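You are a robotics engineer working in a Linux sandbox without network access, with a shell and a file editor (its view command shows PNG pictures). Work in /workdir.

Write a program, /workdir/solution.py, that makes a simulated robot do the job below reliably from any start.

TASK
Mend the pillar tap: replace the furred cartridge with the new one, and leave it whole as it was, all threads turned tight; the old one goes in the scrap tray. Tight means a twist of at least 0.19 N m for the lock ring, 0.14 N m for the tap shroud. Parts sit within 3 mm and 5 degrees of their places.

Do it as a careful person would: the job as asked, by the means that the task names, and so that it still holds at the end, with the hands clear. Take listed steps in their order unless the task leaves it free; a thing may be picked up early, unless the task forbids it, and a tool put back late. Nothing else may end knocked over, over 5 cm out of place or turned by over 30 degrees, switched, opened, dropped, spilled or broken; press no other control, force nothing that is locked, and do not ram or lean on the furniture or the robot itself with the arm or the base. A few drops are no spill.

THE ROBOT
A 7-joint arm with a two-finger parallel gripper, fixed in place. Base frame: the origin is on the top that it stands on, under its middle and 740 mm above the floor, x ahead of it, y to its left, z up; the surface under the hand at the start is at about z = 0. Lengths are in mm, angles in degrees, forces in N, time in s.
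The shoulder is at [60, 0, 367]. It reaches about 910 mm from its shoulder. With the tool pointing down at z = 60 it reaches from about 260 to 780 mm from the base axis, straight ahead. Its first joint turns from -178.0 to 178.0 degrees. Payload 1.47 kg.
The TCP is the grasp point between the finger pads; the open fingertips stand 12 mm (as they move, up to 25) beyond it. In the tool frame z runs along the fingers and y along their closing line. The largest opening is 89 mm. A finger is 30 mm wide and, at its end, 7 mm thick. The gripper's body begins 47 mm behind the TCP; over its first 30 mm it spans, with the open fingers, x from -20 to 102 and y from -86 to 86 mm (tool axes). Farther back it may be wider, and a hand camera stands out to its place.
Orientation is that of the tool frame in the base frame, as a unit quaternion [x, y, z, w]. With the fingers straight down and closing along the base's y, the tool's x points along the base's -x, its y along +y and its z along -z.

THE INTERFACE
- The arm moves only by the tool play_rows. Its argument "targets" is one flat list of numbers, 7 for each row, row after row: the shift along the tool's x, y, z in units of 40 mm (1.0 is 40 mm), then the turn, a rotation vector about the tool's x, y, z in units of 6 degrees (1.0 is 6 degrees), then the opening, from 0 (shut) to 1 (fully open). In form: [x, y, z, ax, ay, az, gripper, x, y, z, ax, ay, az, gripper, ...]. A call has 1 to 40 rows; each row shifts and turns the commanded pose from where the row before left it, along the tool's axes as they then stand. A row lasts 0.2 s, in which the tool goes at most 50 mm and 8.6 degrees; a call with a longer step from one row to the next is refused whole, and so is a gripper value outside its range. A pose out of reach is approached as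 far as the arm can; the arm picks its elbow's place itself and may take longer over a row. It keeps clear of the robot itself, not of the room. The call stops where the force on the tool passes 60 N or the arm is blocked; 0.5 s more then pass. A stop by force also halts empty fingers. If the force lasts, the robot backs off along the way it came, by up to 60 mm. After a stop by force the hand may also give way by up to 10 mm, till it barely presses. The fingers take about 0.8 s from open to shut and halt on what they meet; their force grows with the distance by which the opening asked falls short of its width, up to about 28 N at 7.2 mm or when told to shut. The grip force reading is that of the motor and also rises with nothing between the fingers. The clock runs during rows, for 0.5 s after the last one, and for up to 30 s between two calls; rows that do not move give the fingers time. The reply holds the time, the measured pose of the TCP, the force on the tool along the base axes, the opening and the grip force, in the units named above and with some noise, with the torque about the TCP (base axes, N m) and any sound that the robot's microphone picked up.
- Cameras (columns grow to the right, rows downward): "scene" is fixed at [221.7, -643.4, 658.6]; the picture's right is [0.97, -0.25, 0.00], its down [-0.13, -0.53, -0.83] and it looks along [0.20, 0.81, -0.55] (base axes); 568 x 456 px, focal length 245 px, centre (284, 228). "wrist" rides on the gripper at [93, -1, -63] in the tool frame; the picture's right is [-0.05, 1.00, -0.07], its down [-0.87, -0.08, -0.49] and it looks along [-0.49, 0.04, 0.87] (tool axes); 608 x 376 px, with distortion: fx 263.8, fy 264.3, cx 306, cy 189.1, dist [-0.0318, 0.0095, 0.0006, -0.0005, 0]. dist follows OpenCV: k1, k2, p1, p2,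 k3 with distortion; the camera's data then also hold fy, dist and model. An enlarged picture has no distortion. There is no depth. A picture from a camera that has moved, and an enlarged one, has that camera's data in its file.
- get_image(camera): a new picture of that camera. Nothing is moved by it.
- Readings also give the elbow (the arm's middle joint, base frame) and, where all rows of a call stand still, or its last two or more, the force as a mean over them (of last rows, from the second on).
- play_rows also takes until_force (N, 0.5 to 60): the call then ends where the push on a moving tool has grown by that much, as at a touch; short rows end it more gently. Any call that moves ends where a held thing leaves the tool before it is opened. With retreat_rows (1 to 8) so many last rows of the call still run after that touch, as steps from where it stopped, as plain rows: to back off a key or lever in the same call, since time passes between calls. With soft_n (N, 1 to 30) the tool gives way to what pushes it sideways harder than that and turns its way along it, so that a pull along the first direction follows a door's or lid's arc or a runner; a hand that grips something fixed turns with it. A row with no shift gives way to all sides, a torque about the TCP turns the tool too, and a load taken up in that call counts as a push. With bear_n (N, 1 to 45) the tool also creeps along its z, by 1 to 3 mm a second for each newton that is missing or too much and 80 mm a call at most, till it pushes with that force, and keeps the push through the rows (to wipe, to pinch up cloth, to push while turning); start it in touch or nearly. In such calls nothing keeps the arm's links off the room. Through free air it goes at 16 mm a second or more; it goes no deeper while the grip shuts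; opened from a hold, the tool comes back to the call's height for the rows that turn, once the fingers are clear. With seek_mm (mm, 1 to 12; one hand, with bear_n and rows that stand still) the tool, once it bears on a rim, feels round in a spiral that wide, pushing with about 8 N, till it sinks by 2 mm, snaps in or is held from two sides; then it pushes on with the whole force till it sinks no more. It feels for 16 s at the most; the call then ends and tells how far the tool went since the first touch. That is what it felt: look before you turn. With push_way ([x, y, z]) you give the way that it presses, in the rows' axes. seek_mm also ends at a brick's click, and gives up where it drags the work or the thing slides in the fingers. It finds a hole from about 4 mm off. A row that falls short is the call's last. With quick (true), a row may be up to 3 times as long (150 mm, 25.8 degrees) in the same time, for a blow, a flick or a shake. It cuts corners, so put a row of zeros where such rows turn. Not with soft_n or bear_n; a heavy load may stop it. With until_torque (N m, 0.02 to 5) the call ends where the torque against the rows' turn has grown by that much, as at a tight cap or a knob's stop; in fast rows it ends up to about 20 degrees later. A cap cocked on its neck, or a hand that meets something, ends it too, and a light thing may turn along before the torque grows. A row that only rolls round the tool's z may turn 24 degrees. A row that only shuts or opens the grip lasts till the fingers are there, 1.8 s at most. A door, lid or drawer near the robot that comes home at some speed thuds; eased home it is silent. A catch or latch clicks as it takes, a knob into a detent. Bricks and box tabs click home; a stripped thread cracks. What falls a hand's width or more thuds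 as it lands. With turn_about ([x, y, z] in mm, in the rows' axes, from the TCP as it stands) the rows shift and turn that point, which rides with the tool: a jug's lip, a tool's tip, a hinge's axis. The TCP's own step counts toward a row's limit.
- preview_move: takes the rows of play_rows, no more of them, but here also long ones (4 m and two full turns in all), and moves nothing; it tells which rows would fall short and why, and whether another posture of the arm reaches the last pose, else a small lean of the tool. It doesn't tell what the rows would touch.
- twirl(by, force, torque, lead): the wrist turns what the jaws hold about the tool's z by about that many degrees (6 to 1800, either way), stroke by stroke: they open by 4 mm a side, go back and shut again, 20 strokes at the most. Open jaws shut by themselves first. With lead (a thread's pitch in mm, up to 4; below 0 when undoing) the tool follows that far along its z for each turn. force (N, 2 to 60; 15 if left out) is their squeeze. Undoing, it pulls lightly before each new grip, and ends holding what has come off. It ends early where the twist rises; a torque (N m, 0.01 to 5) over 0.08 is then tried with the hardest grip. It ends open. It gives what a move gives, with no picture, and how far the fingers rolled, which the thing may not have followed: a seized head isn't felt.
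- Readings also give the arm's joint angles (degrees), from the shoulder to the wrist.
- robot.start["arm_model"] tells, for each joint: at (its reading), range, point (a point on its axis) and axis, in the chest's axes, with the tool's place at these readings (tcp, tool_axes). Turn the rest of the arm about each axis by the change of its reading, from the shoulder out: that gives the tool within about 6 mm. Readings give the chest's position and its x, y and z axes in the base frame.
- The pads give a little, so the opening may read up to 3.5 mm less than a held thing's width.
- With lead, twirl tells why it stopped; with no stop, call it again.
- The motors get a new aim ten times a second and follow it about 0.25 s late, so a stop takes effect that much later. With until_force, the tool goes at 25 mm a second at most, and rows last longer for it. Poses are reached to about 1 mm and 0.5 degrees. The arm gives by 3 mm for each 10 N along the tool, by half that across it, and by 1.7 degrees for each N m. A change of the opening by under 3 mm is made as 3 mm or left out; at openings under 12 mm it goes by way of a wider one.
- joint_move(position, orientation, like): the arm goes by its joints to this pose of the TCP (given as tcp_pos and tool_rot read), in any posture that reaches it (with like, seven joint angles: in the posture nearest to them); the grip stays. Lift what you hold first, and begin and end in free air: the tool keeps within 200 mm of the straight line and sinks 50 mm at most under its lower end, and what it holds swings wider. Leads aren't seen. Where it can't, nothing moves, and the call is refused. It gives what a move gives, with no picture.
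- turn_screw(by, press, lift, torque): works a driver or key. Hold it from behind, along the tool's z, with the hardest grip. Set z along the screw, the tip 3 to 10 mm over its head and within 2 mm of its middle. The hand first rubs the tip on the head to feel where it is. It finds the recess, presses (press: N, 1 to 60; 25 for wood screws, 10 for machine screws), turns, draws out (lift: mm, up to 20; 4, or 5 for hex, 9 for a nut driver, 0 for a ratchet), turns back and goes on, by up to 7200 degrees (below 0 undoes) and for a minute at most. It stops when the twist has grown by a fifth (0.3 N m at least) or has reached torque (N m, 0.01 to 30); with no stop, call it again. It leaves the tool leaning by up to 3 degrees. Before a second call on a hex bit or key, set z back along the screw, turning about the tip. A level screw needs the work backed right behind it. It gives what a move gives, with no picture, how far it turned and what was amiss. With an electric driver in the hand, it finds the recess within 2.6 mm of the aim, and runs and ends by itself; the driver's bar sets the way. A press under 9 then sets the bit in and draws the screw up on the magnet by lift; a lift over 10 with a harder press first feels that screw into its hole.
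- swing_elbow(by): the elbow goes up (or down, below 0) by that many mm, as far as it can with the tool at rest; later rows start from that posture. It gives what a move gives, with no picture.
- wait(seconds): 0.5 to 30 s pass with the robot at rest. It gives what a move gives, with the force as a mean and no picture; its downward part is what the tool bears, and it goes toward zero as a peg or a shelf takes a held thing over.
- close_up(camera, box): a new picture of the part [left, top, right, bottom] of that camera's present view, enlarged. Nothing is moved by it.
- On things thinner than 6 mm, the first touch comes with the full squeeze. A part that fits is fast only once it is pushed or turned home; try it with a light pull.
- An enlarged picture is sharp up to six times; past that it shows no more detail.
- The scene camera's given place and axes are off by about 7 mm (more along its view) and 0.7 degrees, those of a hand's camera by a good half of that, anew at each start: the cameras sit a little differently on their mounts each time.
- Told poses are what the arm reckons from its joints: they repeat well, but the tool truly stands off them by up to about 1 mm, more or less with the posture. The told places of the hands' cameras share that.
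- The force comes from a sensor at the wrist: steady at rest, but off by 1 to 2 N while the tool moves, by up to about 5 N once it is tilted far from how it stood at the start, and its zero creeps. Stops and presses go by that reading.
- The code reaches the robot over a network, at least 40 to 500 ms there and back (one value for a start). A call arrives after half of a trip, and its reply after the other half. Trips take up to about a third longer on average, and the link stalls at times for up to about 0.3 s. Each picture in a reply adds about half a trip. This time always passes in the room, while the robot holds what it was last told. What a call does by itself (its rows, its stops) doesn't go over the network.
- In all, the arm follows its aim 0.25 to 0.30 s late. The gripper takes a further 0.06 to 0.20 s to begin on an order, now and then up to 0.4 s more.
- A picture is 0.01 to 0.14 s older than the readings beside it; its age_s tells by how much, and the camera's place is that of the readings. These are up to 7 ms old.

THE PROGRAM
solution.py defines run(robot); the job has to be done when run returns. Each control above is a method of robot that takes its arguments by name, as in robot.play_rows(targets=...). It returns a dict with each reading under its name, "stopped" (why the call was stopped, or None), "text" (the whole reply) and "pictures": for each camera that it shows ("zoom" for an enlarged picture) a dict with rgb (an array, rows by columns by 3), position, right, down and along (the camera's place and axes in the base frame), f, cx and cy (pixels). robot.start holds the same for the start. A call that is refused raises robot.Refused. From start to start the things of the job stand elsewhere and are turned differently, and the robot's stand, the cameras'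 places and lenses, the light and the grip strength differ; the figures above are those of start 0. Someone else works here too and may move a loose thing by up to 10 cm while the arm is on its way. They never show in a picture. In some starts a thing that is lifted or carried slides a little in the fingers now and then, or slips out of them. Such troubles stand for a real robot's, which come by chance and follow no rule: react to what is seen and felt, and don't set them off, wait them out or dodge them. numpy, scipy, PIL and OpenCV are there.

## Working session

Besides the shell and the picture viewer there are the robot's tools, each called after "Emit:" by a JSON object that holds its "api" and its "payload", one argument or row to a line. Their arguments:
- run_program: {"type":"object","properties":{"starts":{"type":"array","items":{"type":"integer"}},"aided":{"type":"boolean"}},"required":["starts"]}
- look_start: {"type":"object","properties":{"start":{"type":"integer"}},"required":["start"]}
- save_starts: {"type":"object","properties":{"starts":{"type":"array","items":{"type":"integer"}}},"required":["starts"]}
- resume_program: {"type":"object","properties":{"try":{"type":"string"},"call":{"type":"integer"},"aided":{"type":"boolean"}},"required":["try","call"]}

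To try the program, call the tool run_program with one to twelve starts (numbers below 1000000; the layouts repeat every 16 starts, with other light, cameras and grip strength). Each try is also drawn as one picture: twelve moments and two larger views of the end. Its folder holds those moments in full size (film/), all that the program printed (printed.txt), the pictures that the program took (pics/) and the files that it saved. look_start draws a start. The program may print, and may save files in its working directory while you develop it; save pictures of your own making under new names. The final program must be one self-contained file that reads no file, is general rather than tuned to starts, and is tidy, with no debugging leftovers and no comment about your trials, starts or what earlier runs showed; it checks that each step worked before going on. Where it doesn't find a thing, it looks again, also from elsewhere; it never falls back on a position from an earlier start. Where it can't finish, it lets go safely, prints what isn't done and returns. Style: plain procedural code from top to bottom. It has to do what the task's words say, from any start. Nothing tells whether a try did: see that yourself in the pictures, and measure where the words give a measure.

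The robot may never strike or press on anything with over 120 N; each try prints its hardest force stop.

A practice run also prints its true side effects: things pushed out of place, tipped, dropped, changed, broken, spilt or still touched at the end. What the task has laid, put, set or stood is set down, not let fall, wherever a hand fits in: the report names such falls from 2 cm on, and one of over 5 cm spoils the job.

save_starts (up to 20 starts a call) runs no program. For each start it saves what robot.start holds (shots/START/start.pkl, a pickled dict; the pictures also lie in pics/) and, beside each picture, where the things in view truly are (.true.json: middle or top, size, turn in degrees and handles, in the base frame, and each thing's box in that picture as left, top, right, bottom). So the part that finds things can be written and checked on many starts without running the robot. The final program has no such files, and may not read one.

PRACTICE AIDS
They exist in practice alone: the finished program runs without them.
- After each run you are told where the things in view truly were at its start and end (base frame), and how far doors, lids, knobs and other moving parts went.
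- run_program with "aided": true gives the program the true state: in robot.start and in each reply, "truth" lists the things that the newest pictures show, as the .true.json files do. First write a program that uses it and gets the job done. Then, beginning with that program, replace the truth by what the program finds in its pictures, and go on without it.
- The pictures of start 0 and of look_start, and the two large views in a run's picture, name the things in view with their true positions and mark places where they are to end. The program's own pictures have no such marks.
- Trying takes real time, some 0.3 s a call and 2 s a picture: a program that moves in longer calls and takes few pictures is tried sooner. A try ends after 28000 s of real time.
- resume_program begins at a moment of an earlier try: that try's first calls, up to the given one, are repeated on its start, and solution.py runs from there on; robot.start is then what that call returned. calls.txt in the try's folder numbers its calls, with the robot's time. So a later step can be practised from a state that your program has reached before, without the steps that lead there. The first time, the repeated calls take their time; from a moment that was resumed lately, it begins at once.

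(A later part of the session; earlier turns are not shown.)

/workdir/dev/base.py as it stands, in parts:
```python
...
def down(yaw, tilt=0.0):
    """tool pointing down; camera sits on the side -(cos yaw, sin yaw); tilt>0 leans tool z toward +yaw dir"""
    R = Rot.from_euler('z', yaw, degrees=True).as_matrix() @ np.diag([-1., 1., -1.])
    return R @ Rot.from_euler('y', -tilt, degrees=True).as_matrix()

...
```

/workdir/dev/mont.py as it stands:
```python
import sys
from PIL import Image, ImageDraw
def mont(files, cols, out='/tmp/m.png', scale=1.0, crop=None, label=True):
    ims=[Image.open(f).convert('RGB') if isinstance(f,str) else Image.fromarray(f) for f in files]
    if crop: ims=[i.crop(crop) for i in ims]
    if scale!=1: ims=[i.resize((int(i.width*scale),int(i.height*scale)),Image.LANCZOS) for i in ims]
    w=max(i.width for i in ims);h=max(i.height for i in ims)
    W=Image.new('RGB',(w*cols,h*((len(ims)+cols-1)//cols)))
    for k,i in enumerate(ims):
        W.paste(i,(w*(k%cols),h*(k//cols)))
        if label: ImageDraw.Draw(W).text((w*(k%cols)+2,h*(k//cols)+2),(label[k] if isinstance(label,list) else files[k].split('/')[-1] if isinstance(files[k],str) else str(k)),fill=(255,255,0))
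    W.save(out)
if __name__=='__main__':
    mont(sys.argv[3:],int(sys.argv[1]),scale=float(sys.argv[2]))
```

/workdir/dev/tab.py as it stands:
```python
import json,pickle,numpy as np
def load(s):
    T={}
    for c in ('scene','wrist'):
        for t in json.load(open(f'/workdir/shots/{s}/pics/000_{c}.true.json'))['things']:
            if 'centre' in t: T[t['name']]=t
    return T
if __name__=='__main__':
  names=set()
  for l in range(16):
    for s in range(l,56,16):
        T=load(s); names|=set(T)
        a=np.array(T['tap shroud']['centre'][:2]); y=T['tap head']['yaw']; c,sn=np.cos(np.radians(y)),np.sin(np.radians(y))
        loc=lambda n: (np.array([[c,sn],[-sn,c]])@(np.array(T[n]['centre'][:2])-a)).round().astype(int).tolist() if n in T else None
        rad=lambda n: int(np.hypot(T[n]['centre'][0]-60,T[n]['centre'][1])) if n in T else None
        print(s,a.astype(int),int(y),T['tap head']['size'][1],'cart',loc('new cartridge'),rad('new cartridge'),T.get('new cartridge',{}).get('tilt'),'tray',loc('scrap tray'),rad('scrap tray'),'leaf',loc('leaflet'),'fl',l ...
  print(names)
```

View /tmp/m.png

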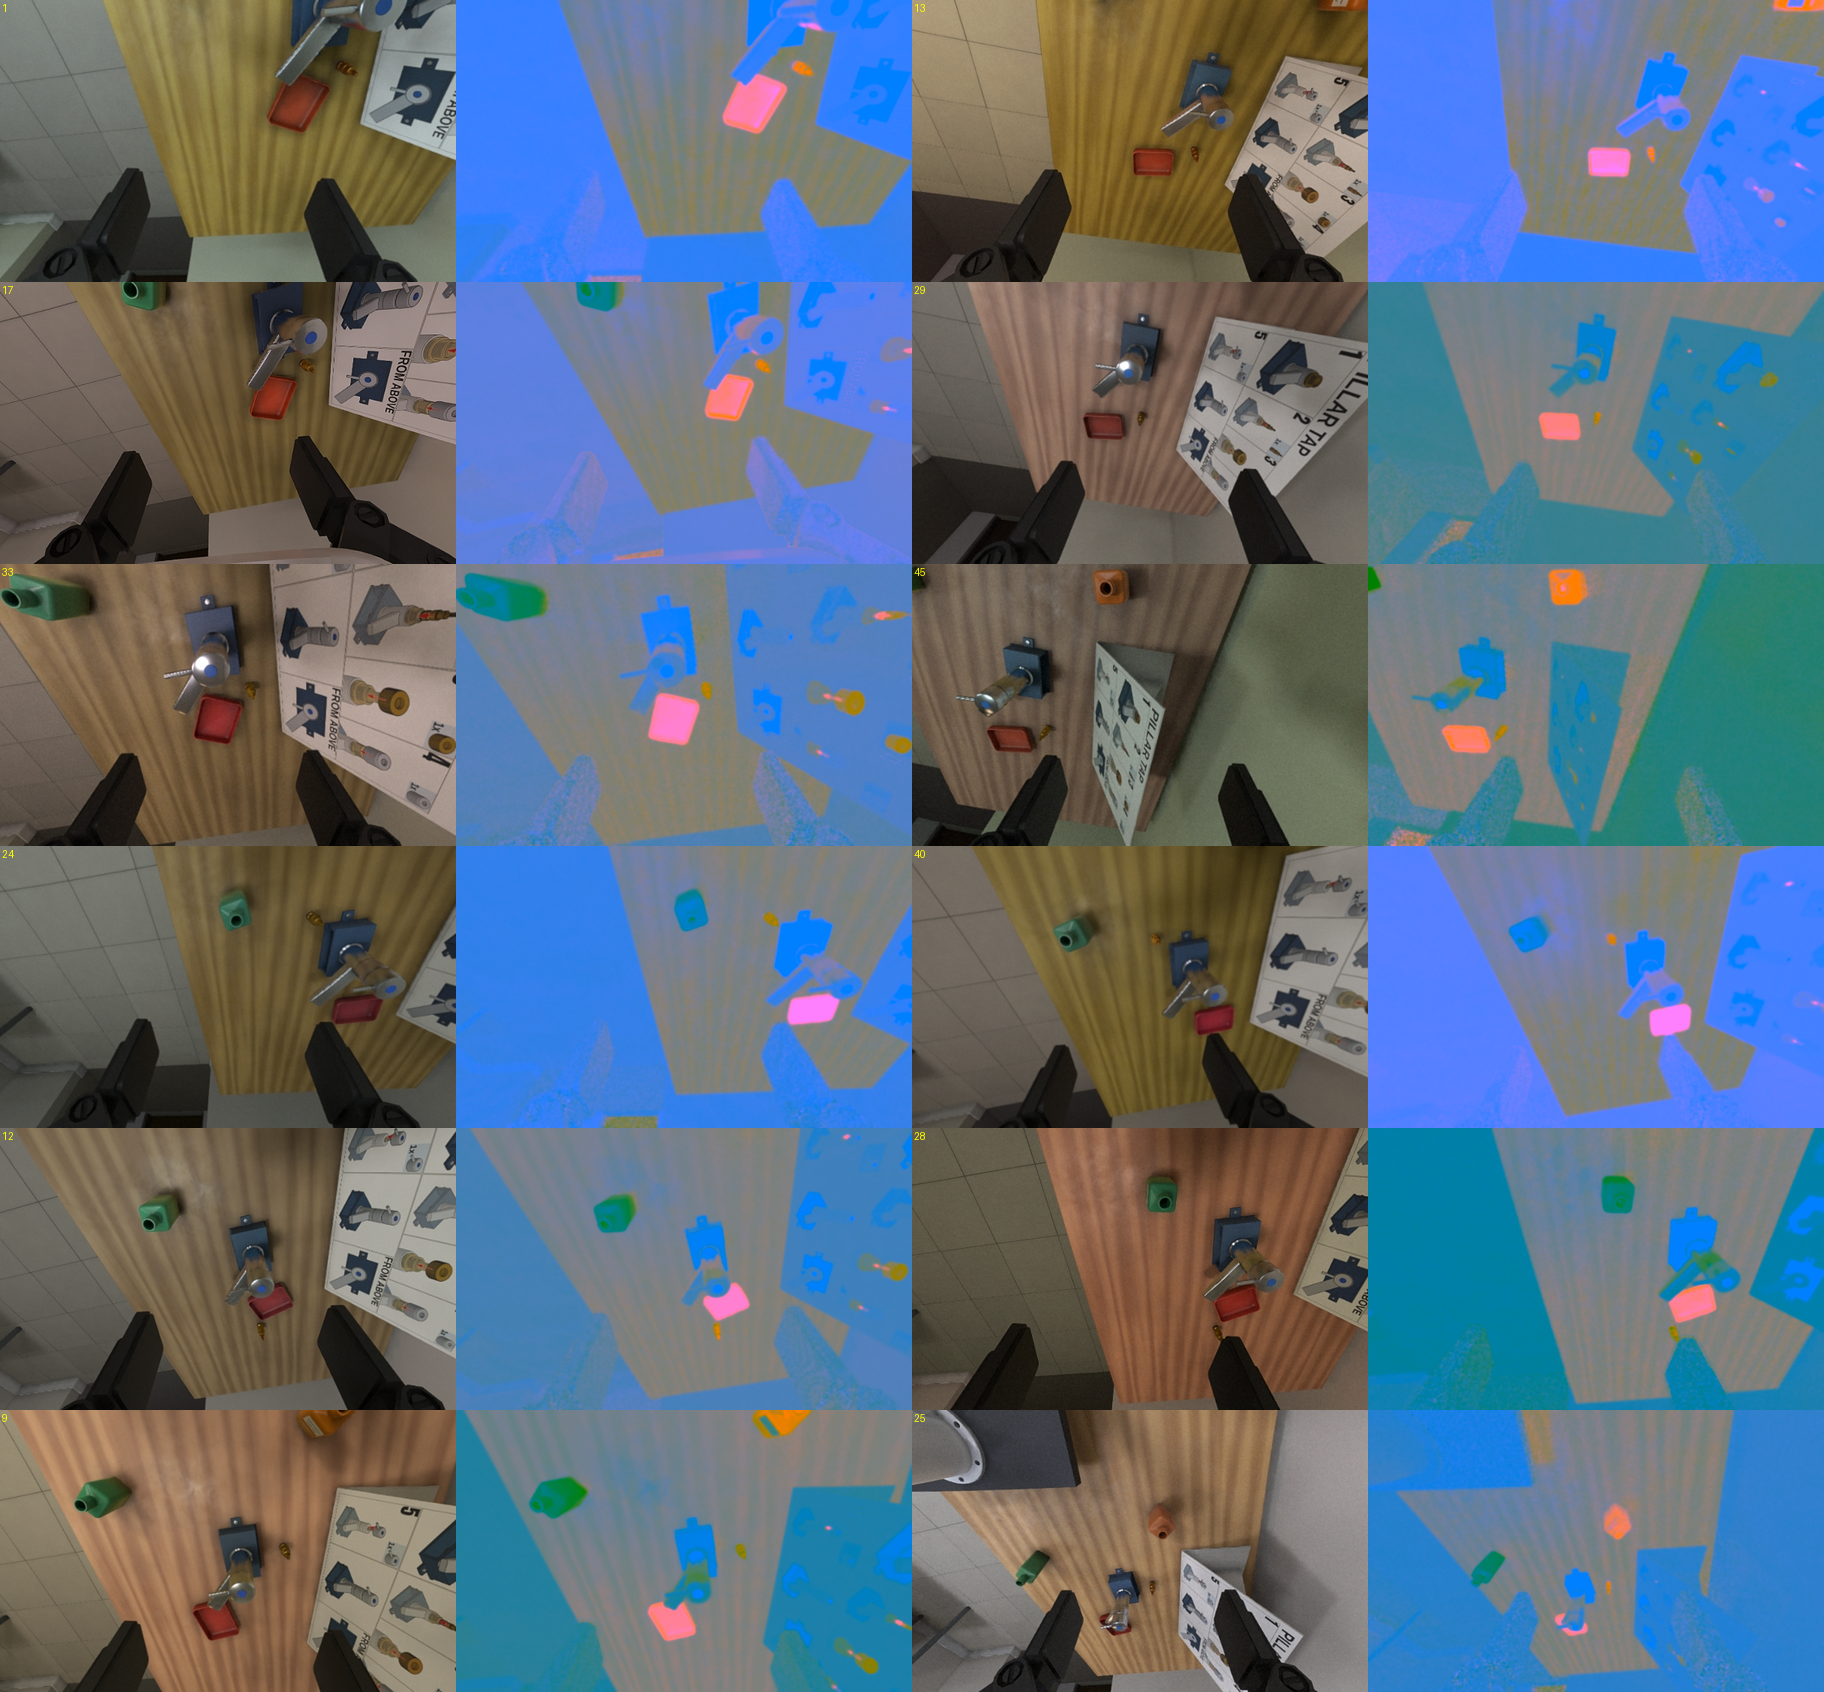

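```bash
cd /workdir; mkdir -p src; cat > src/10_head.py <<'EOF'
"""Mend the pillar tap: take it apart, change the cartridge and put it together again.

Lengths are in mm and angles in degrees, in the base frame. The hand's "yaw" is the compass
direction in which its camera looks; its "lean" tips the fingers toward that direction.
"""
from types import SimpleNamespace

import cv2
import numpy as np
from scipy import ndimage
from scipy.optimize import least_squares
from scipy.spatial.transform import Rotation

UP = np.array([0.0, 0.0, 1.0])
FULL_OPENING = 88.8
EOF
cat > src/20_geom.py <<'EOF'


# ---------------------------------------------------------------- geometry

def wrap(angle):
    return (angle + 180.0) % 360.0 - 180.0


def heading(angle):
    return np.array([np.cos(np.radians(angle)), np.sin(np.radians(angle)), 0.0])


def compass(vector):
    return float(np.degrees(np.arctan2(vector[1], vector[0])))


def unit(vector):
    return vector / np.linalg.norm(vector, axis=-1, keepdims=True)


def at_height(point, z):
    return np.array([point[0], point[1], z], float)


def turned(vector):
    """The rotation matrix of a rotation vector in degrees."""
    return Rotation.from_rotvec(np.asarray(vector, float), degrees=True).as_matrix()


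def turn_between(first, second):
    """The rotation vector, in the first frame's axes, that leads to the second frame."""
    return Rotation.from_matrix(first.T @ second).as_rotvec(degrees=True)


def hand_axes(yaw, lean=0.0):
    return turned(UP * yaw) @ np.diag([-1.0, 1.0, -1.0]) @ turned([0, -lean, 0])


def yaw_of(axes):
    return compass(axes[:, 1]) - 90.0


def tip_length(opening):
    """How far the fingertips stand beyond the TCP at an opening."""
    return float(np.interp(opening, [0, 8, 21, 36, 46, 58, 71, 89], [24.6, 25.4, 25.8, 25.0, 24.0, 22.0, 18.9, 12.5]))


def project(view, points):
    """The pixels at which points show in a picture; far outside it for points behind the camera."""
    seen = (np.asarray(points, float) - view.position) @ view.axes
    depth = np.maximum(seen[..., 2:], 1e-3)
    return np.clip(seen[..., :2] / depth * view.f + view.centre, -9999, 9999)


def rays(view, pixels):
    flat = (np.asarray(pixels, float) - view.centre) / view.f
    return np.concatenate([flat, np.ones(flat.shape[:-1] + (1,))], -1) @ view.axes.T


def on_level(view, pixels, z):
    """Where the rays through pixels meet the level plane at height z."""
    ray = rays(view, pixels)
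    return view.position + ray * (z - view.position[2]) / np.minimum(ray[..., 2:], -1e-3)


def within(view, pixels, margin=2):
    rows, columns = view.rgb.shape[:2]
    return ((pixels[..., 0] >= margin) & (pixels[..., 0] <= columns - 1 - margin)
            & (pixels[..., 1] >= margin) & (pixels[..., 1] <= rows - 1 - margin))


def sample(image, pixels):
    """An image's values at any array of pixels, interpolated."""
    flat = pixels.reshape(-1, 2).astype(np.float32)
    padded = np.pad(flat, ((0, -len(flat) % 256), (0, 0))).reshape(-1, 256, 2)
    values = cv2.remap(image, padded, None, cv2.INTER_LINEAR, borderMode=cv2.BORDER_REPLICATE)
    return values.reshape((-1,) + image.shape[2:])[:len(flat)].reshape(pixels.shape[:-1] + image.shape[2:])
EOF
cat > src/30_arm.py <<'EOF'


# ---------------------------------------------------------------- the arm

def require(condition, trouble):
    if not condition:
        raise RuntimeError(trouble)


def take_in(job, reply):
    """Keep the readings of a reply."""
    job.reply = reply
    job.position = np.array(reply["tcp_pos"], float)
    job.axes = Rotation.from_quat(reply["tool_rot"]).as_matrix()
    job.force = np.array(reply.get("mean force", reply["wrist_force"]), float)
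    job.twist = reply["wrist_torque"][2]
    job.width = reply["width"]
    job.heard += str(reply.get("heard", ""))


def bearing(job, point):
    return compass(np.asarray(point)[:2] - job.shoulder[:2])


def wrist_turn(job, point, yaw):
    """How far the wrist is rolled from the middle of its range, for a yaw at a place."""
    return wrap(yaw - bearing(job, point) - 180.0)


def yaw_for(job, point, roll):
    return wrap(bearing(job, point) + 180.0 + roll)


def play(job, steps, **options):
    """Play steps (a shift in mm and a turn in degrees, in tool axes). True if a stop ended them early."""
    for first in range(0, len(steps), 40):
        targets = []
        for step in steps[first:first + 40]:
            targets += [float(v) / 40 for v in step[:3]] + [float(v) / 6 for v in step[3:]]
            targets.append(float(np.clip(job.opening / FULL_OPENING, 0, 1)))
        take_in(job, job.robot.play_rows(targets=targets, **options))
        require("out of reach" not in job.reply["text"], "a pose is out of the arm's reach")
        if job.reply["stopped"]:
            require(options and "limit" not in job.reply["stopped"], "the arm was stopped: " + job.reply["stopped"])
            return True
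    return False


def rest(rows=3):
    return [np.zeros(6)] * rows


def steps_between(job, start, start_axes, end, end_axes, stride=35.0):
    """The steps of a straight move, with the wrist rolling the way that its range allows."""
    start_yaw, end_yaw = yaw_of(start_axes), yaw_of(end_axes)
    swing = (wrist_turn(job, end, end_yaw) - wrist_turn(job, start, start_yaw)
             + wrap(bearing(job, end) - bearing(job, start)))
    tilt = turn_between(turned(UP * swing) @ start_axes, end_axes)
    count = int(np.ceil(max(1, np.linalg.norm(end - start) / stride, (abs(swing) + np.linalg.norm(tilt)) / 8.0)))
    frames = [turned(UP * swing * k / count) @ start_axes @ turned(tilt * k / count) for k in range(count + 1)]
    return [np.r_[a.T @ (end - start) / count, turn_between(a, b)] for a, b in zip(frames, frames[1:])]


def move(job, point, axes=None, stride=35.0, **options):
    axes = job.axes if axes is None else axes
    return play(job, steps_between(job, job.position, job.axes, np.asarray(point, float), axes, stride), **options)


def shift(job, vector, stride=35.0, still=0, **options):
    """Shift the commanded pose by a vector in base axes, then stand still for some rows."""
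    vector = np.asarray(vector, float)
    count = int(np.ceil(max(1, np.linalg.norm(vector) / stride)))
    return play(job, [np.r_[job.axes.T @ vector / count, 0, 0, 0]] * count + rest(still), **options)


def arrive(job, point, axes, stride=35.0):
    """Reach a pose exactly. The arm leaves out very small steps, so each correction ends with a step down."""
    point = np.asarray(point, float)
    for high, low in ((9.0, 6.0), (3.0, 0.0)):
        steps = steps_between(job, job.position, job.axes, point + UP * high, axes, stride)
        play(job, steps + [np.r_[axes.T @ UP * (low - high), 0, 0, 0]])


def rise(job, z, stride=35.0):
    if job.position[2] < z - 1:
        shift(job, UP * (z - job.position[2]), stride)


def set_jaws(job, opening):
    job.opening = opening
    play(job, rest(3))


def take_posture(job, point, yaw):
    """Go to a high pose with the elbow up and the forearm unrolled."""
    like = [bearing(job, point), 0, 0, 110, 0, 70, -wrist_turn(job, point, yaw)]
    take_in(job, job.robot.joint_move(position=[float(v) for v in point], like=[float(v) for v in like],
                                      orientation=Rotation.from_matrix(hand_axes(yaw)).as_quat().tolist()))
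    require(not job.reply["stopped"], "the arm was stopped while changing its posture")
EOF
cat > src/40_pics.py <<'EOF'


# ---------------------------------------------------------------- pictures

def camera_axes(picture):
    return Rotation.from_matrix(np.column_stack([picture["right"], picture["down"], picture["along"]])).as_matrix()


def mount(view, error):
    """Set a view's true place from its told one and the camera's error on its bracket."""
    view.position = view.told_position + view.told_axes @ error[:3]
    view.axes = view.told_axes @ turned(error[3:])
    return view


def as_view(picture, error):
    """A picture without distortion, with its camera's data and its tint (log red and log blue over green)."""
    rgb = np.ascontiguousarray(picture["rgb"])
    f, centre = float(picture["f"]), np.array([picture["cx"], picture["cy"]], float) - 0.5
    if picture.get("dist") is not None:
        lens = np.array([[f, 0, centre[0]], [0, picture.get("fy", f), centre[1]], [0, 0, 1]])
        ideal = np.array([[f, 0, centre[0]], [0, f, centre[1]], [0, 0, 1]])
        rgb = cv2.undistort(rgb, lens, np.array(picture["dist"], float), None, ideal)
    light = np.log(cv2.GaussianBlur(rgb.astype(np.float32), (0, 0), 1.0) + 6)
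    view = SimpleNamespace(rgb=rgb, f=f, centre=centre, light=light, tint=light[..., ::2] - light[..., 1:2],
                           told_position=np.array(picture["position"], float), told_axes=camera_axes(picture))
    return mount(view, error)


def look(job):
    return as_view(job.robot.get_image(camera="wrist")["pictures"]["wrist"], job.camera_error)


def look_closely(job, point, radius):
    """An enlarged wrist picture of a ball round a point."""
    whole = SimpleNamespace(told_position=job.position + job.axes @ job.camera.place,
                            told_axes=job.axes @ job.camera.axes, f=job.camera.f, centre=job.camera.centre)
    mount(whole, job.camera_error)
    half = max(30.0, radius * whole.f / max(50.0, (point - whole.position) @ whole.axes[:, 2]))
    middle = np.clip(project(whole, point), 20, job.camera.size - 20)
    box = np.r_[np.maximum(middle - half, 0), np.minimum(middle + half, job.camera.size)]
    reply = job.robot.close_up(camera="wrist", box=[int(v) for v in box])
    return as_view(reply["pictures"]["zoom"], job.camera_error)


def blobs(mask, least):
    """The outlines of a mask's patches of at least so many pixels, largest first."""
    outlines, _ = cv2.findContours(mask.astype(np.uint8), cv2.RETR_EXTERNAL, cv2.CHAIN_APPROX_NONE)
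    outlines = [line[:, 0].astype(np.float32) for line in outlines if cv2.contourArea(line) >= least]
    return sorted(outlines, key=cv2.contourArea, reverse=True)


def blue_dots(view, z):
    """Round blue patches that would be of the size of the head's dot at height z: (middle, rim pixels), best first."""
    blue = view.tint[..., 1] - view.tint[..., 0]
    bright = np.exp(view.light[..., 2]) - np.exp(view.light[..., 0])
    found = []
    for level in (15, 22, 32, 45, 62, 85, 115):
        for line in blobs((bright > level) & (blue > 0.3), 20):
            flat = on_level(view, line, z)[:, :2].astype(np.float32)
            middle, sides, _ = cv2.fitEllipse(flat)
            radii = np.linalg.norm(flat - middle, axis=1)
            if 10 < min(sides) and max(sides) < 23 and radii.std() < 0.11 * radii.mean() and within(view, line).all():
                pixel = line.mean(0)
                inner, outer = (sample(bright, pixel + (line - pixel) * k) for k in (0.5, 1.6))
                contrast = np.median(inner) - np.percentile(outer, 80)
                if contrast > 15:
                    halfway = (np.median(inner) + np.median(outer)) / 2
                    found.append((contrast - 0.3 * abs(level - halfway), at_height(middle, z), line))
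    found.sort(key=lambda dot: -dot[0])
    dots = []
    for _, middle, line in found:
        if all(np.linalg.norm(middle - other) > 12 for other, _ in dots):
            dots.append((middle, line))
    return dots
EOF
cat > dev/build.sh <<'EOF'
#!/bin/bash
# build.sh [extra dev files appended]
cd /workdir; cat src/*.py > dev/sol.py; cat src/*.py "$@" > solution.py
EOF
chmod +x dev/build.sh; dev/build.sh
cat > /tmp/a.py <<'EOF'
import pickle,numpy as np,cv2,sys
sys.path.insert(0,'/workdir/dev')
from sol import *
from tab import load
models=set()
for s in range(56):
    d=pickle.load(open(f'/workdir/shots/{s}/start.pkl','rb')); c=d['pictures']['wrist']; T=load(s)
    v=as_view(c,np.zeros(6)); P=at_height(T['tap shroud']['centre'],T['tap head']['foot_top_z'][1])
    models.add((c.get('model'),c['rgb'].shape,len(c.get('dist',[]))))
    R=Rotation.from_quat(d['tool_rot']).as_matrix()
    ds=blue_dots(v,175)
    e=[int(np.linalg.norm(m[:2]-P[:2])) for m,_ in ds]
    if s<10: print((R.T@(c['position']-d['tcp_pos'])).round(),(R.T@c['along']).round(2),c['f'],c['dist'])
    if not e or e[0]>20: print(s,within(v,project(v,P),8),e)
print(models)
EOF
python3 /tmp/a.py
```

```text
[ 92.  -2. -63.] [-0.49  0.04  0.87] 263.8 [-0.0318  0.0095  0.0006 -0.0005  0.    ]
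[ 88.  -4. -67.] [-0.55  0.02  0.84] 269.2 [-0.0607  0.0211  0.0006  0.0002  0.    ]
1 True []
[ 92.   2. -63.] [-0.57  0.    0.82] 283.0 [-0.0315 -0.0133 -0.0013 -0.001   0.    ]
2 False []
[ 89.  -2. -62.] [-0.54  0.06  0.84] 275.0 [-0.034  -0.0099  0.0024 -0.0008  0.    ]
[ 89.  -0. -62.] [-0.44 -0.03  0.9 ] 277.6 [-0.0205  0.004   0.0011  0.0013  0.    ]
[ 83.   5. -63.] [-0.49 -0.03  0.87] 252.1 [ 0.0113  0.0066  0.     -0.0003  0.    ]
[ 86.   3. -66.] [-0.48 -0.02  0.88] 240.8 [-0.0183  0.0282 -0.0003 -0.0002  0.    ]
[ 95.   3. -68.] [-0.59 -0.03  0.81] 267.3 [-0.0267  0.0103 -0.0007 -0.0004  0.    ]
[ 85.  -3. -62.] [-0.49  0.01  0.87] 282.1 [-0.035   0.0048  0.0016  0.0008  0.    ]
[ 92.   5. -67.] [-0.46 -0.02  0.89] 278.7 [-0.0514  0.0186 -0.0007  0.0002  0.    ]
11 False []
18 False []
19 True []
20 False []
25 True []
35 False []
36 False []
42 True []
{('radial', (376, 608, 3), 5)}
```

```bash
cd /workdir; cat > src/50_find.py <<'EOF'


# ---------------------------------------------------------------- finding the tap

def in_reach(job, point, nearest, farthest):
    """The point, moved along its bearing into a range of distances from the shoulder."""
    way = at_height(point - job.shoulder, 0)
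    return at_height(job.shoulder + unit(way) * np.clip(np.linalg.norm(way), nearest, farthest), point[2])


def crossing(views, pixels):
    """The point nearest to the rays through one pixel of each view, and by how much they miss it."""
    ways = [unit(rays(view, pixel)) for view, pixel in zip(views, pixels)]
    across = [np.eye(3) - np.outer(way, way) for way in ways]
    point = np.linalg.solve(sum(across), sum(a @ view.position for a, view in zip(across, views)))
    return point, max(np.linalg.norm(a @ (point - view.position)) for a, view in zip(across, views))


def confirm_dot(job, guess):
    """Look at a blue dot from two sides. Its place, if it stands as high as the top of a tap."""
    spot = in_reach(job, at_height(guess, 340), 270, 660)
    side = 1 if wrist_turn(job, job.position, yaw_of(job.axes)) > 0 else -1
    views, sightings = [], []
    for roll in (60 * side, 144 * side):
        move(job, spot, hand_axes(yaw_for(job, spot, roll)))
        views.append(look(job))
        sightings.append(blue_dots(views[-1], guess[2])[:3])
    for _, first in sightings[0]:
        for _, second in sightings[1]:
            point, miss = crossing(views, [first.mean(0), second.mean(0)])
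            if miss < 9 and 135 < point[2] < 235:
                return point
    return None


def find_dot(job):
    """The rough place of the blue dot on the tap's head, searched for all round the robot if need be."""
    view = as_view(job.robot.start["pictures"]["wrist"], job.camera_error)
    first = bearing(job, job.position)
    rise(job, 430)
    roll = np.clip(-job.reply["joint angles"][6], -90, 90)
    take_posture(job, in_reach(job, job.position, 380, 580), yaw_for(job, job.position, roll))
    for offset in (0, 35, -35, -70, 70, 105, -105, None):
        for guess, _ in blue_dots(view, 175.0)[:2]:
            if 200 < np.linalg.norm((guess - job.shoulder)[:2]) < 760:
                swing_to(job, in_reach(job, at_height(guess, 400), 270, 620))
                dot = confirm_dot(job, guess)
                if dot is not None:
                    return dot
        require(offset is not None, "the tap was not found")
        swing_to(job, at_height(job.shoulder + 570 * heading(np.clip(first + offset, -110, 110)), 430), roll=0)
        view = look(job)


def swing_to(job, point, roll=None):
    """Move on an arc round the robot."""
    roll = wrist_turn(job, job.position, yaw_of(job.axes)) if roll is None else roll
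    start, sweep = bearing(job, job.position), wrap(bearing(job, point) - bearing(job, job.position))
    count = int(abs(sweep) // 40) + 1
    radius = np.linalg.norm((point - job.shoulder)[:2])
    for k in range(1, count + 1):
        spot = at_height(job.shoulder + radius * heading(start + sweep * k / count), point[2])
        move(job, spot, hand_axes(yaw_for(job, spot, roll)))


def dot_pixel(view, near):
    """The pixel of the middle of the blue dot that lies near a point, or None."""
    for middle, line in blue_dots(view, near[2]):
        if np.linalg.norm(middle - near) < 25:
            return project(view, middle)
    return None


def fit_camera(job, views, pixels, dot, felt_height=None):
    """Find the camera's error on its bracket, and the dot's place, from sightings of the dot."""
    def misfit(values):
        gaps = [values[:3] / 4.0, values[3:6] / 0.4]
        for view, pixel in zip(views, pixels):
            way = unit(rays(mount(view, values[:6]), pixel))
            gaps.append(np.cross(values[6:] - view.position, way) / 0.2)
        if felt_height is not None:
            gaps.append([(values[8] - felt_height) / 0.1])
        return np.concatenate(gaps)

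    values = least_squares(misfit, np.r_[job.camera_error, dot], loss="soft_l1", f_scale=2.0).x
    job.camera_error = values[:6]
    for view in views:
        mount(view, job.camera_error)
    return values[6:]


def study_tap(job, dot):
    """Go round the tap, high and then low. Sets the camera right, finds the tap's axis and feels its height."""
    side = 1 if wrist_turn(job, job.position, yaw_of(job.axes)) > 0 else -1
    stations = [(roll * side, 125, 0, 215) for roll in (144, 72, 0, -72, -144)]
    stations += [(roll * side, back, aside, up) for roll, back, aside, up in
                 ((-135, 0, 0, 45), (-45, -35, 25, 60), (45, 0, 0, 35), (135, -35, -25, 60), (90, 0, 0, 45))]
    wide, close, pixels = [], [], []
    for roll, back, aside, up in stations:
        yaw = yaw_for(job, dot, roll)
        spot = dot - heading(yaw) * back + heading(yaw + 90) * aside + UP * up
        if up > 100:
            spot = in_reach(job, spot, 270, 635)
            yaw = yaw_for(job, spot, np.clip(roll + wrap(bearing(job, dot) - bearing(job, spot)), -160, 160))
        move(job, spot, hand_axes(yaw))
        play(job, rest(1))
        if up > 100:
            wide.append(look(job))
        view = look_closely(job, dot, 66)
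        pixel = dot_pixel(view, dot)
        if pixel is not None:
            close.append(view)
            pixels.append(pixel)
        if len(close) >= 3:
            dot = fit_camera(job, close, pixels, dot)
    require(len(close) >= 6, "the tap's head was not seen well enough")
    set_jaws(job, 0)
    height = touch_down(job, 40) - tip_length(0)
    dot = fit_camera(job, close, pixels, dot, height)
    rise(job, height + 45)
    return dot, close, [mount(view, job.camera_error) for view in wide]


def touch_down(job, depth, force=3.0):
    """Sink until something is met. The TCP's height there."""
    require(shift(job, -UP * depth, 1.5, until_force=force), "nothing was met on the way down")
    return job.position[2]
EOF
cat > src/90_run.py <<'EOF'


def new_job(robot):
    start, picture = robot.start, robot.start["pictures"]["wrist"]
    job = SimpleNamespace(robot=robot, heard="", opening=FULL_OPENING, camera_error=np.zeros(6))
    take_in(job, start)
    job.shoulder = np.array(start["chest position"]) + np.array(start["arm_model"]["point"][1])
    job.camera = SimpleNamespace(place=job.axes.T @ (picture["position"] - job.position), axes=job.axes.T @ camera_axes(picture),
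                                 f=picture["f"], centre=np.array([picture["cx"], picture["cy"]]),
                                 size=np.array(picture["rgb"].shape[1::-1]))
    return job
EOF
cat > dev/save.py <<'EOF'


import pickle
def slim(v):
    return dict(rgb=cv2.imencode('.png', v.rgb)[1], f=v.f, centre=v.centre, told_position=v.told_position, told_axes=v.told_axes, position=v.position, axes=v.axes)
EOF
cat > dev/d1.py <<'EOF'

def run(robot):
    job = new_job(robot)
    d0 = find_dot(job)
    dot, close, wide = study_tap(job, d0)
    res = [np.linalg.norm(on_level(v, dot_pixel(v, dot), dot[2]) - dot).round(2).item() for v in close]
    print(d0.round(), dot.round(1), job.camera_error.round(1), res, np.round(job.reply['joint angles']))
    pickle.dump(dict(dot=dot, close=[slim(v) for v in close], wide=[slim(v) for v in wide], err=job.camera_error), open('study.pkl', 'wb'))
    sc = robot.start['pictures']['scene']
    scene = as_view(sc, np.zeros(6))
    rise(job, 400)
    spot = in_reach(job, at_height(job.position, 480), 300, 500)
    for k, off in enumerate((0, 90)):
        yaw = compass(spot - scene.position) + off
        if abs(wrist_turn(job, spot, yaw)) > 100: yaw += 180
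        job.opening = 36
        move(job, spot, hand_axes(yaw))
        u = project(scene, job.position + UP * 120)
        if within(scene, u, 60):
            z = robot.close_up(camera='scene', box=[int(x) for x in np.r_[np.maximum(u - 85, 0), u + 85]])['pictures']['zoom']
            pickle.dump(dict(v=slim(as_view(z, np.zeros(6))), p=job.position, R=job.axes), open(f'hand{k}.pkl', 'wb'))
EOF
dev/build.sh dev/save.py dev/d1.py
```

```text
(no output)
```

Emit:
{"api": "run_program", "payload": {
  "starts": [2,4,13],
  "aided": true
}}

```text
start 2: the program crashed; ended at 9 s after 5 calls; force stops 0; side effects: none; picture: runs/021_start2/film.png
truly, at the start (base frame, mm): new cartridge middle [431.0, -306.0, 23.0], turned -110.0 degrees; tap shroud middle [297.0, -276.0, 119.0], turned -43.0 degrees; tap head middle [285.0, -289.0, 155.0], turned -43.0 degrees; scrap tray top [355.0, -423.0, -6.0], turned 124.0 degrees; leaflet middle [483.0, -51.0, 117.0], turned -48.0 degrees; hand wash flask middle [184.0, 66.0, 50.0], turned -11.0 degrees
truly, at the end (base frame, mm): new cartridge middle [431.0, -306.0, 23.0], turned -110.0 degrees; tap shroud middle [297.0, -276.0, 119.0], turned -43.0 degrees; tap head middle [285.0, -289.0, 155.0], turned -43.0 degrees; scrap tray top [355.0, -423.0, -6.0], turned 124.0 degrees; leaflet middle [483.0, -51.0, 117.0], turned -48.0 degrees
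Traceback (most recent call last):
  File "solution.py", line 413, in run
    d0 = find_dot(job)
  File "solution.py", line 317, in find_dot
    swing_to(job, at_height(job.shoulder + 570 * heading(np.clip(first + offset, -110, 110)), 430), roll=0)
    ~~~~~~~~^^^^^^^^^^^^^^^^^^^^^^^^^^^^^^^^^^^^^^^^^^^^^^^^^^^^^^^^^^^^^^^^^^^^^^^^^^^^^^^^^^^^^^^^^^^^^^^
  File "solution.py", line 329, in swing_to
    move(job, spot, hand_axes(yaw_for(job, spot, roll)))
    ~~~~^^^^^^^^^^^^^^^^^^^^^^^^^^^^^^^^^^^^^^^^^^^^^^^^
  File "solution.py", line 158, in move
    return play(job, steps_between(job, job.position, job.axes, np.asarray(point, float), axes, stride), **options)
  File "solution.py", line 136, in play
    require(options and "limit" not in job.reply["stopped"], "the arm was stopped: " + job.reply["stopped"])
    ~~~~~~~^^^^^^^^^^^^^^^^^^^^^^^^^^^^^^^^^^^^^^^^^^^^^^^^^^^^^^^^^^^^^^^^^^^^^^^^^^^^^^^^^^^^^^^^^^^^^^^^^
  File "solution.py", line 99, in require
    raise RuntimeError(trouble)
RuntimeError: the arm was stopped: stopped in row 6: the arm was blocked (hand on something outside); the commanded pose is now the measured one

start 4: the program ran to its end; ended at 62 s after 50 calls; force stops 0; side effects: none; picture: runs/021_start4/film.png
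truly, at the start (base frame, mm): new cartridge middle [70.0, 599.0, 31.0], turned -175.0 degrees; tap shroud middle [126.0, 639.0, 126.0], turned -76.0 degrees; tap head middle [109.0, 634.0, 160.0], turned -76.0 degrees; scrap tray top [126.0, 362.0, 3.0], turned -88.0 degrees; scrap tray middle [126.0, 362.0, 10.0], turned -88.0 degrees; leaflet middle [347.0, 608.0, 129.0], turned -74.0 degrees
truly, at the end (base frame, mm): new cartridge middle [70.0, 599.0, 31.0], turned -175.0 degrees; tap shroud middle [126.0, 639.0, 126.0], turned -76.0 degrees; tap head middle [109.0, 634.0, 160.0], turned -76.0 degrees; scrap tray top [126.0, 362.0, 3.0], turned -88.0 degrees
[126. 637. 190.] [126.1 638.1 176.6] [ 2.6 -3.8 -0.6  0.3 -0.1 -0. ] [0.18, 0.01, 0.14, 0.35, 0.09, 0.0, 0.07, 0.1, 0.13, 0.04] [ 73.  40.  15.  79. -11.  63. -84.]

start 13: the program ran to its end; ended at 57 s after 50 calls; force stops 0; side effects: none; picture: runs/021_start13/film.png
truly, at the start (base frame, mm): new cartridge middle [645.0, 12.0, 23.0], turned -178.0 degrees; tap shroud middle [461.0, 9.0, 114.0], turned -10.0 degrees; tap head middle [458.0, -8.0, 148.0], turned -10.0 degrees; scrap tray top [688.0, -108.0, -4.0], turned 90.0 degrees; shampoo flask middle [259.0, -211.0, 52.0], turned -79.0 degrees
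truly, at the end (base frame, mm): new cartridge middle [645.0, 12.0, 23.0], turned -178.0 degrees; tap shroud middle [461.0, 9.0, 114.0], turned -10.0 degrees; tap head middle [458.0, -8.0, 148.0], turned -10.0 degrees; scrap tray top [688.0, -108.0, -4.0], turned 90.0 degrees
[458.  10. 149.] [460.5   9.3 163.9] [-1.9  3.3  2.9 -0.1 -0.5  0.1] [0.51, 0.31, 0.3, 0.56, 0.05, 0.68, 0.22, 0.27, 0.18, 0.07] [  2.  -2.  -1. 141.   0.  41.  90.]
```

```bash
cd /workdir; ls runs/021_start2/film | tail -4; cat > dev/util.py <<'EOF'
import pickle,numpy as np,cv2,sys,glob,json,re
sys.path.insert(0,'/workdir/dev')
from sol import *
from mont import mont
def fat(d):
    rgb=cv2.imdecode(d['rgb'],1)
    v=as_view(dict(rgb=rgb,f=d['f'],cx=d['centre'][0]+.5,cy=d['centre'][1]+.5,position=d['told_position'],right=d['told_axes'][:,0],down=d['told_axes'][:,1],along=d['told_axes'][:,2]),np.zeros(6))
    v.position=d['position'];v.axes=d['axes'];return v
def frompic(fn,err=np.zeros(6)):
    d=json.load(open(fn.replace('.png','.json'))); d['rgb']=cv2.imread(fn)[...,::-1]
    return as_view(d,err)
def draw(im,v,P,col=(0,255,0),k=1,line=True):
    uv=((project(v,P)+.5)*k-.5).reshape(-1,2)
    if line: cv2.polylines(im,[(uv*16).round().astype(np.int32)],False,col,1,cv2.LINE_AA,4)
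    else:
        for p in uv: cv2.circle(im,tuple((p*16).round().astype(int).tolist()),12,col,-1,cv2.LINE_AA,4)
EOF
cat > /tmp/a.py <<'EOF'
from util import *
out=[cv2.resize(cv2.imread(sorted(glob.glob('/workdir/runs/021_start2/film/*'))[-3])[...,::-1],(568,456))]
for f in sorted(glob.glob('/workdir/runs/021_start13/hand*.pkl')):
    d=pickle.load(open(f,'rb')); v=fat(d['v']); im=v.rgb.copy(); R=d['R']
    ax=1 if f.endswith('0.pkl') else 0
    for z in (0,-50,-100,-150,-200,-250):
        draw(im,v,np.array([d['p']+R[:,2]*z+R[:,ax]*a for a in range(-100,126,25)]),line=False)
        draw(im,v,np.array([d['p']+R[:,2]*z]),(255,0,0),line=False)
    out.append(im)
mont(out,3)
EOF
cd dev; PYTHONPATH=. python3 /tmp/a.py
```

```text
08_7s.png
09_9s.png
10_9s.png
11_9s.pngTraceback (most recent call last):
  File "/tmp/a.py", line 1, in <module>
    from util import *
  File "/workdir/dev/util.py", line 1, in <module>
    import pickle,numpy as np,cv2,sys,glob,json,re
ModuleNotFoundError: No module named 'cv2'
```

View /tmp/m.png

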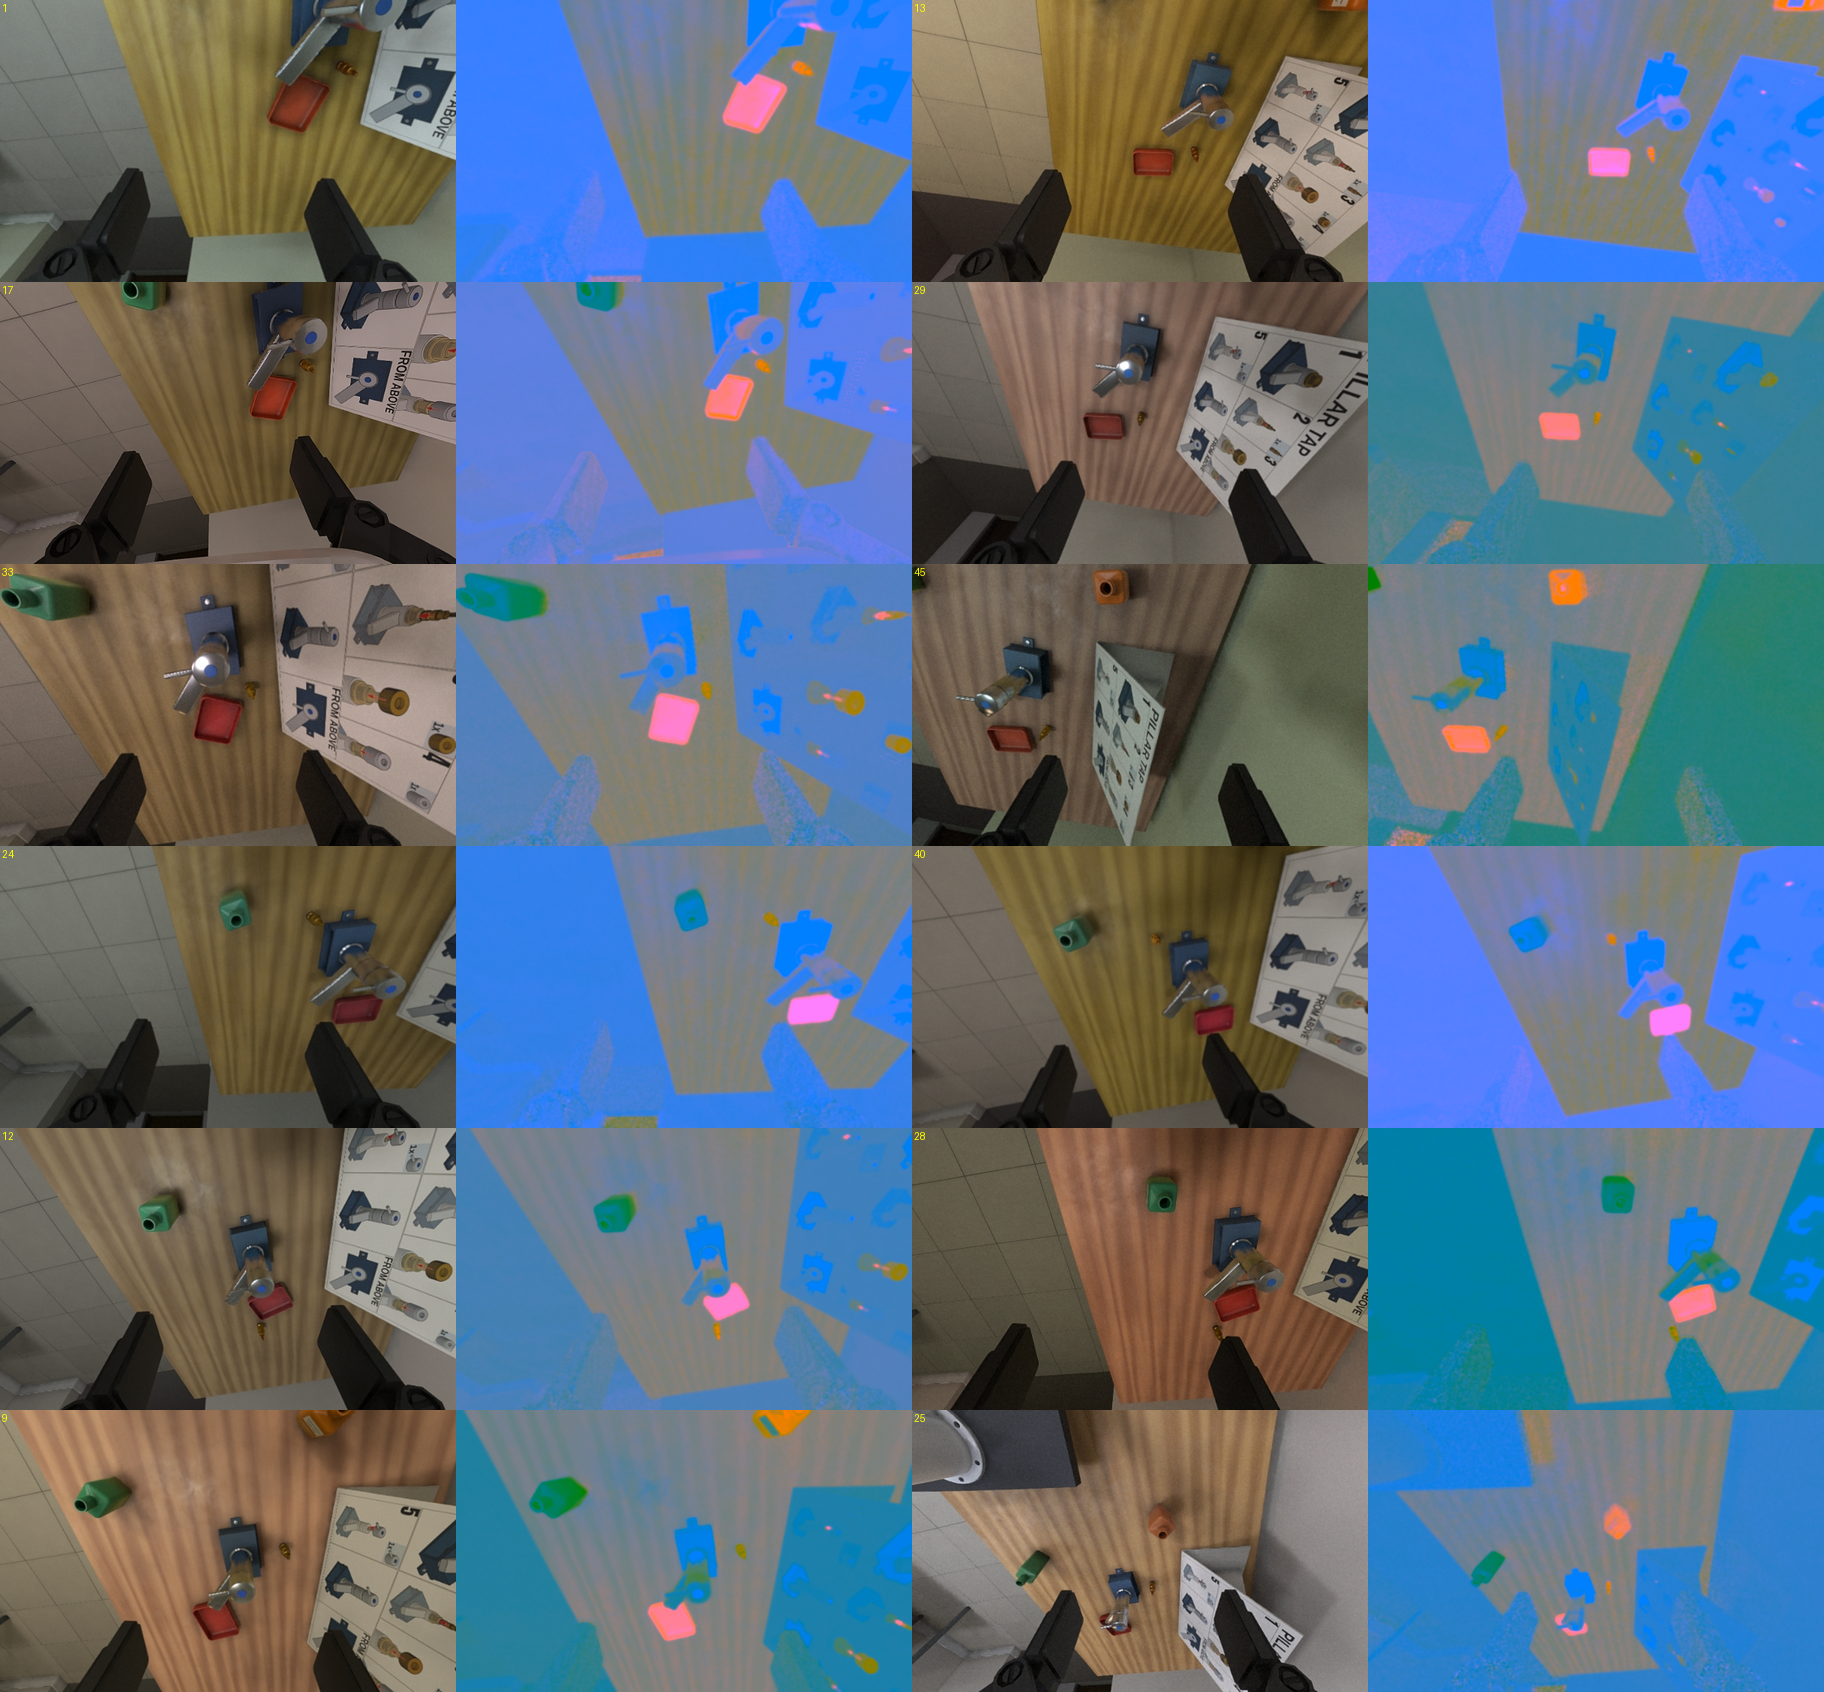

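```bash
cd /workdir; rm -f /tmp/m.png; cp /tmp/a.py dev/t.py; python3 dev/t.py
```

```text
(no output)
```

View /tmp/m.png

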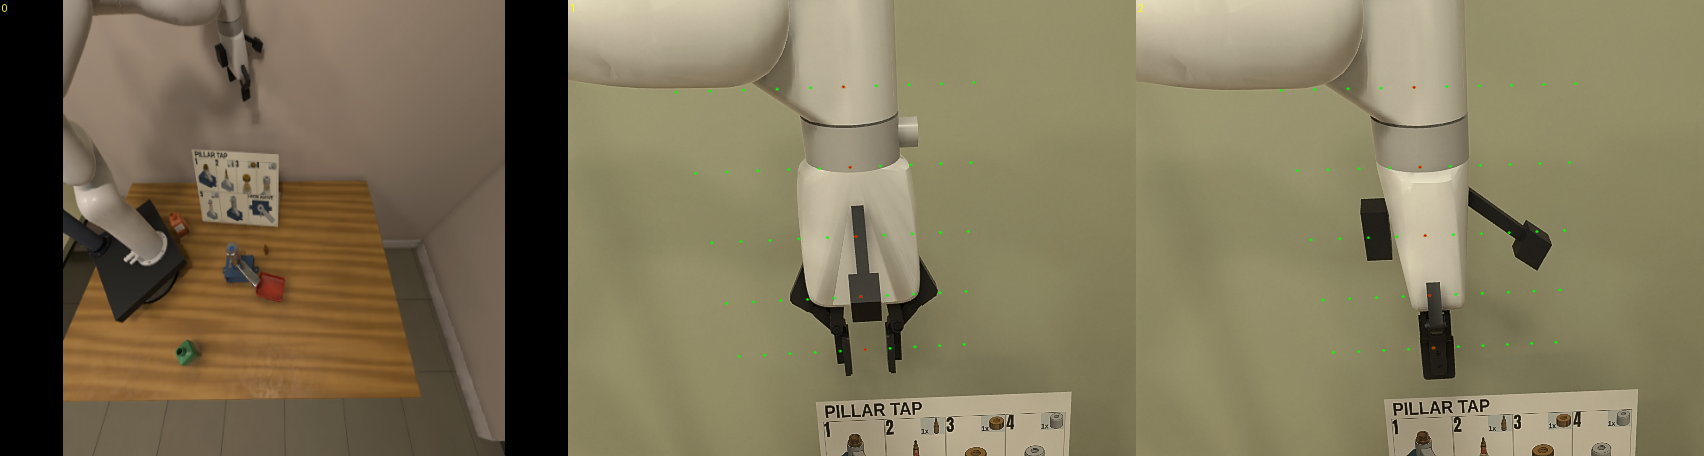

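```bash
cd /workdir; python3 - <<'EOF'
s=open('src/50_find.py').read()
a=s.index('def find_dot'); b=s.index('def dot_pixel')
s=s[:a]+'''def find_dot(job):
    """The rough place of the blue dot on the tap's head. The hand looks round from close to the robot, clear of walls."""
    view = as_view(job.robot.start["pictures"]["wrist"], job.camera_error)
    side = 1 if wrist_turn(job, job.position, yaw_of(job.axes)) > 0 else -1
    lookout = in_reach(job, at_height(job.position, 430), 310, 310)
    rise(job, 430)
    take_posture(job, lookout, yaw_for(job, lookout, 120 * side))
    for roll, lean in ((120, 10), (155, 15), (70, 0), (0, 0), (-70, 0), (-120, 10), (-155, 15), (-140, 25),
                       (-100, 20), (100, 20), (140, 25), (None, None)):
        for guess, _ in blue_dots(view, 175.0)[:2]:
            if 200 < np.linalg.norm((guess - job.shoulder)[:2]) < 760:
                dot = confirm_dot(job, guess)
                if dot is not None:
                    return dot
        require(roll is not None, "the tap was not found")
        move(job, lookout, hand_axes(yaw_for(job, lookout, roll * side), lean))
        view = look(job)


'''+s[b:]
open('src/50_find.py','w').write(s)
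s=open('dev/d1.py').read()
s=s[:s.index("    sc = robot")]
open('dev/d1.py','w').write(s)
EOF
dev/build.sh dev/save.py dev/d1.py
```

```text
(no output)
```

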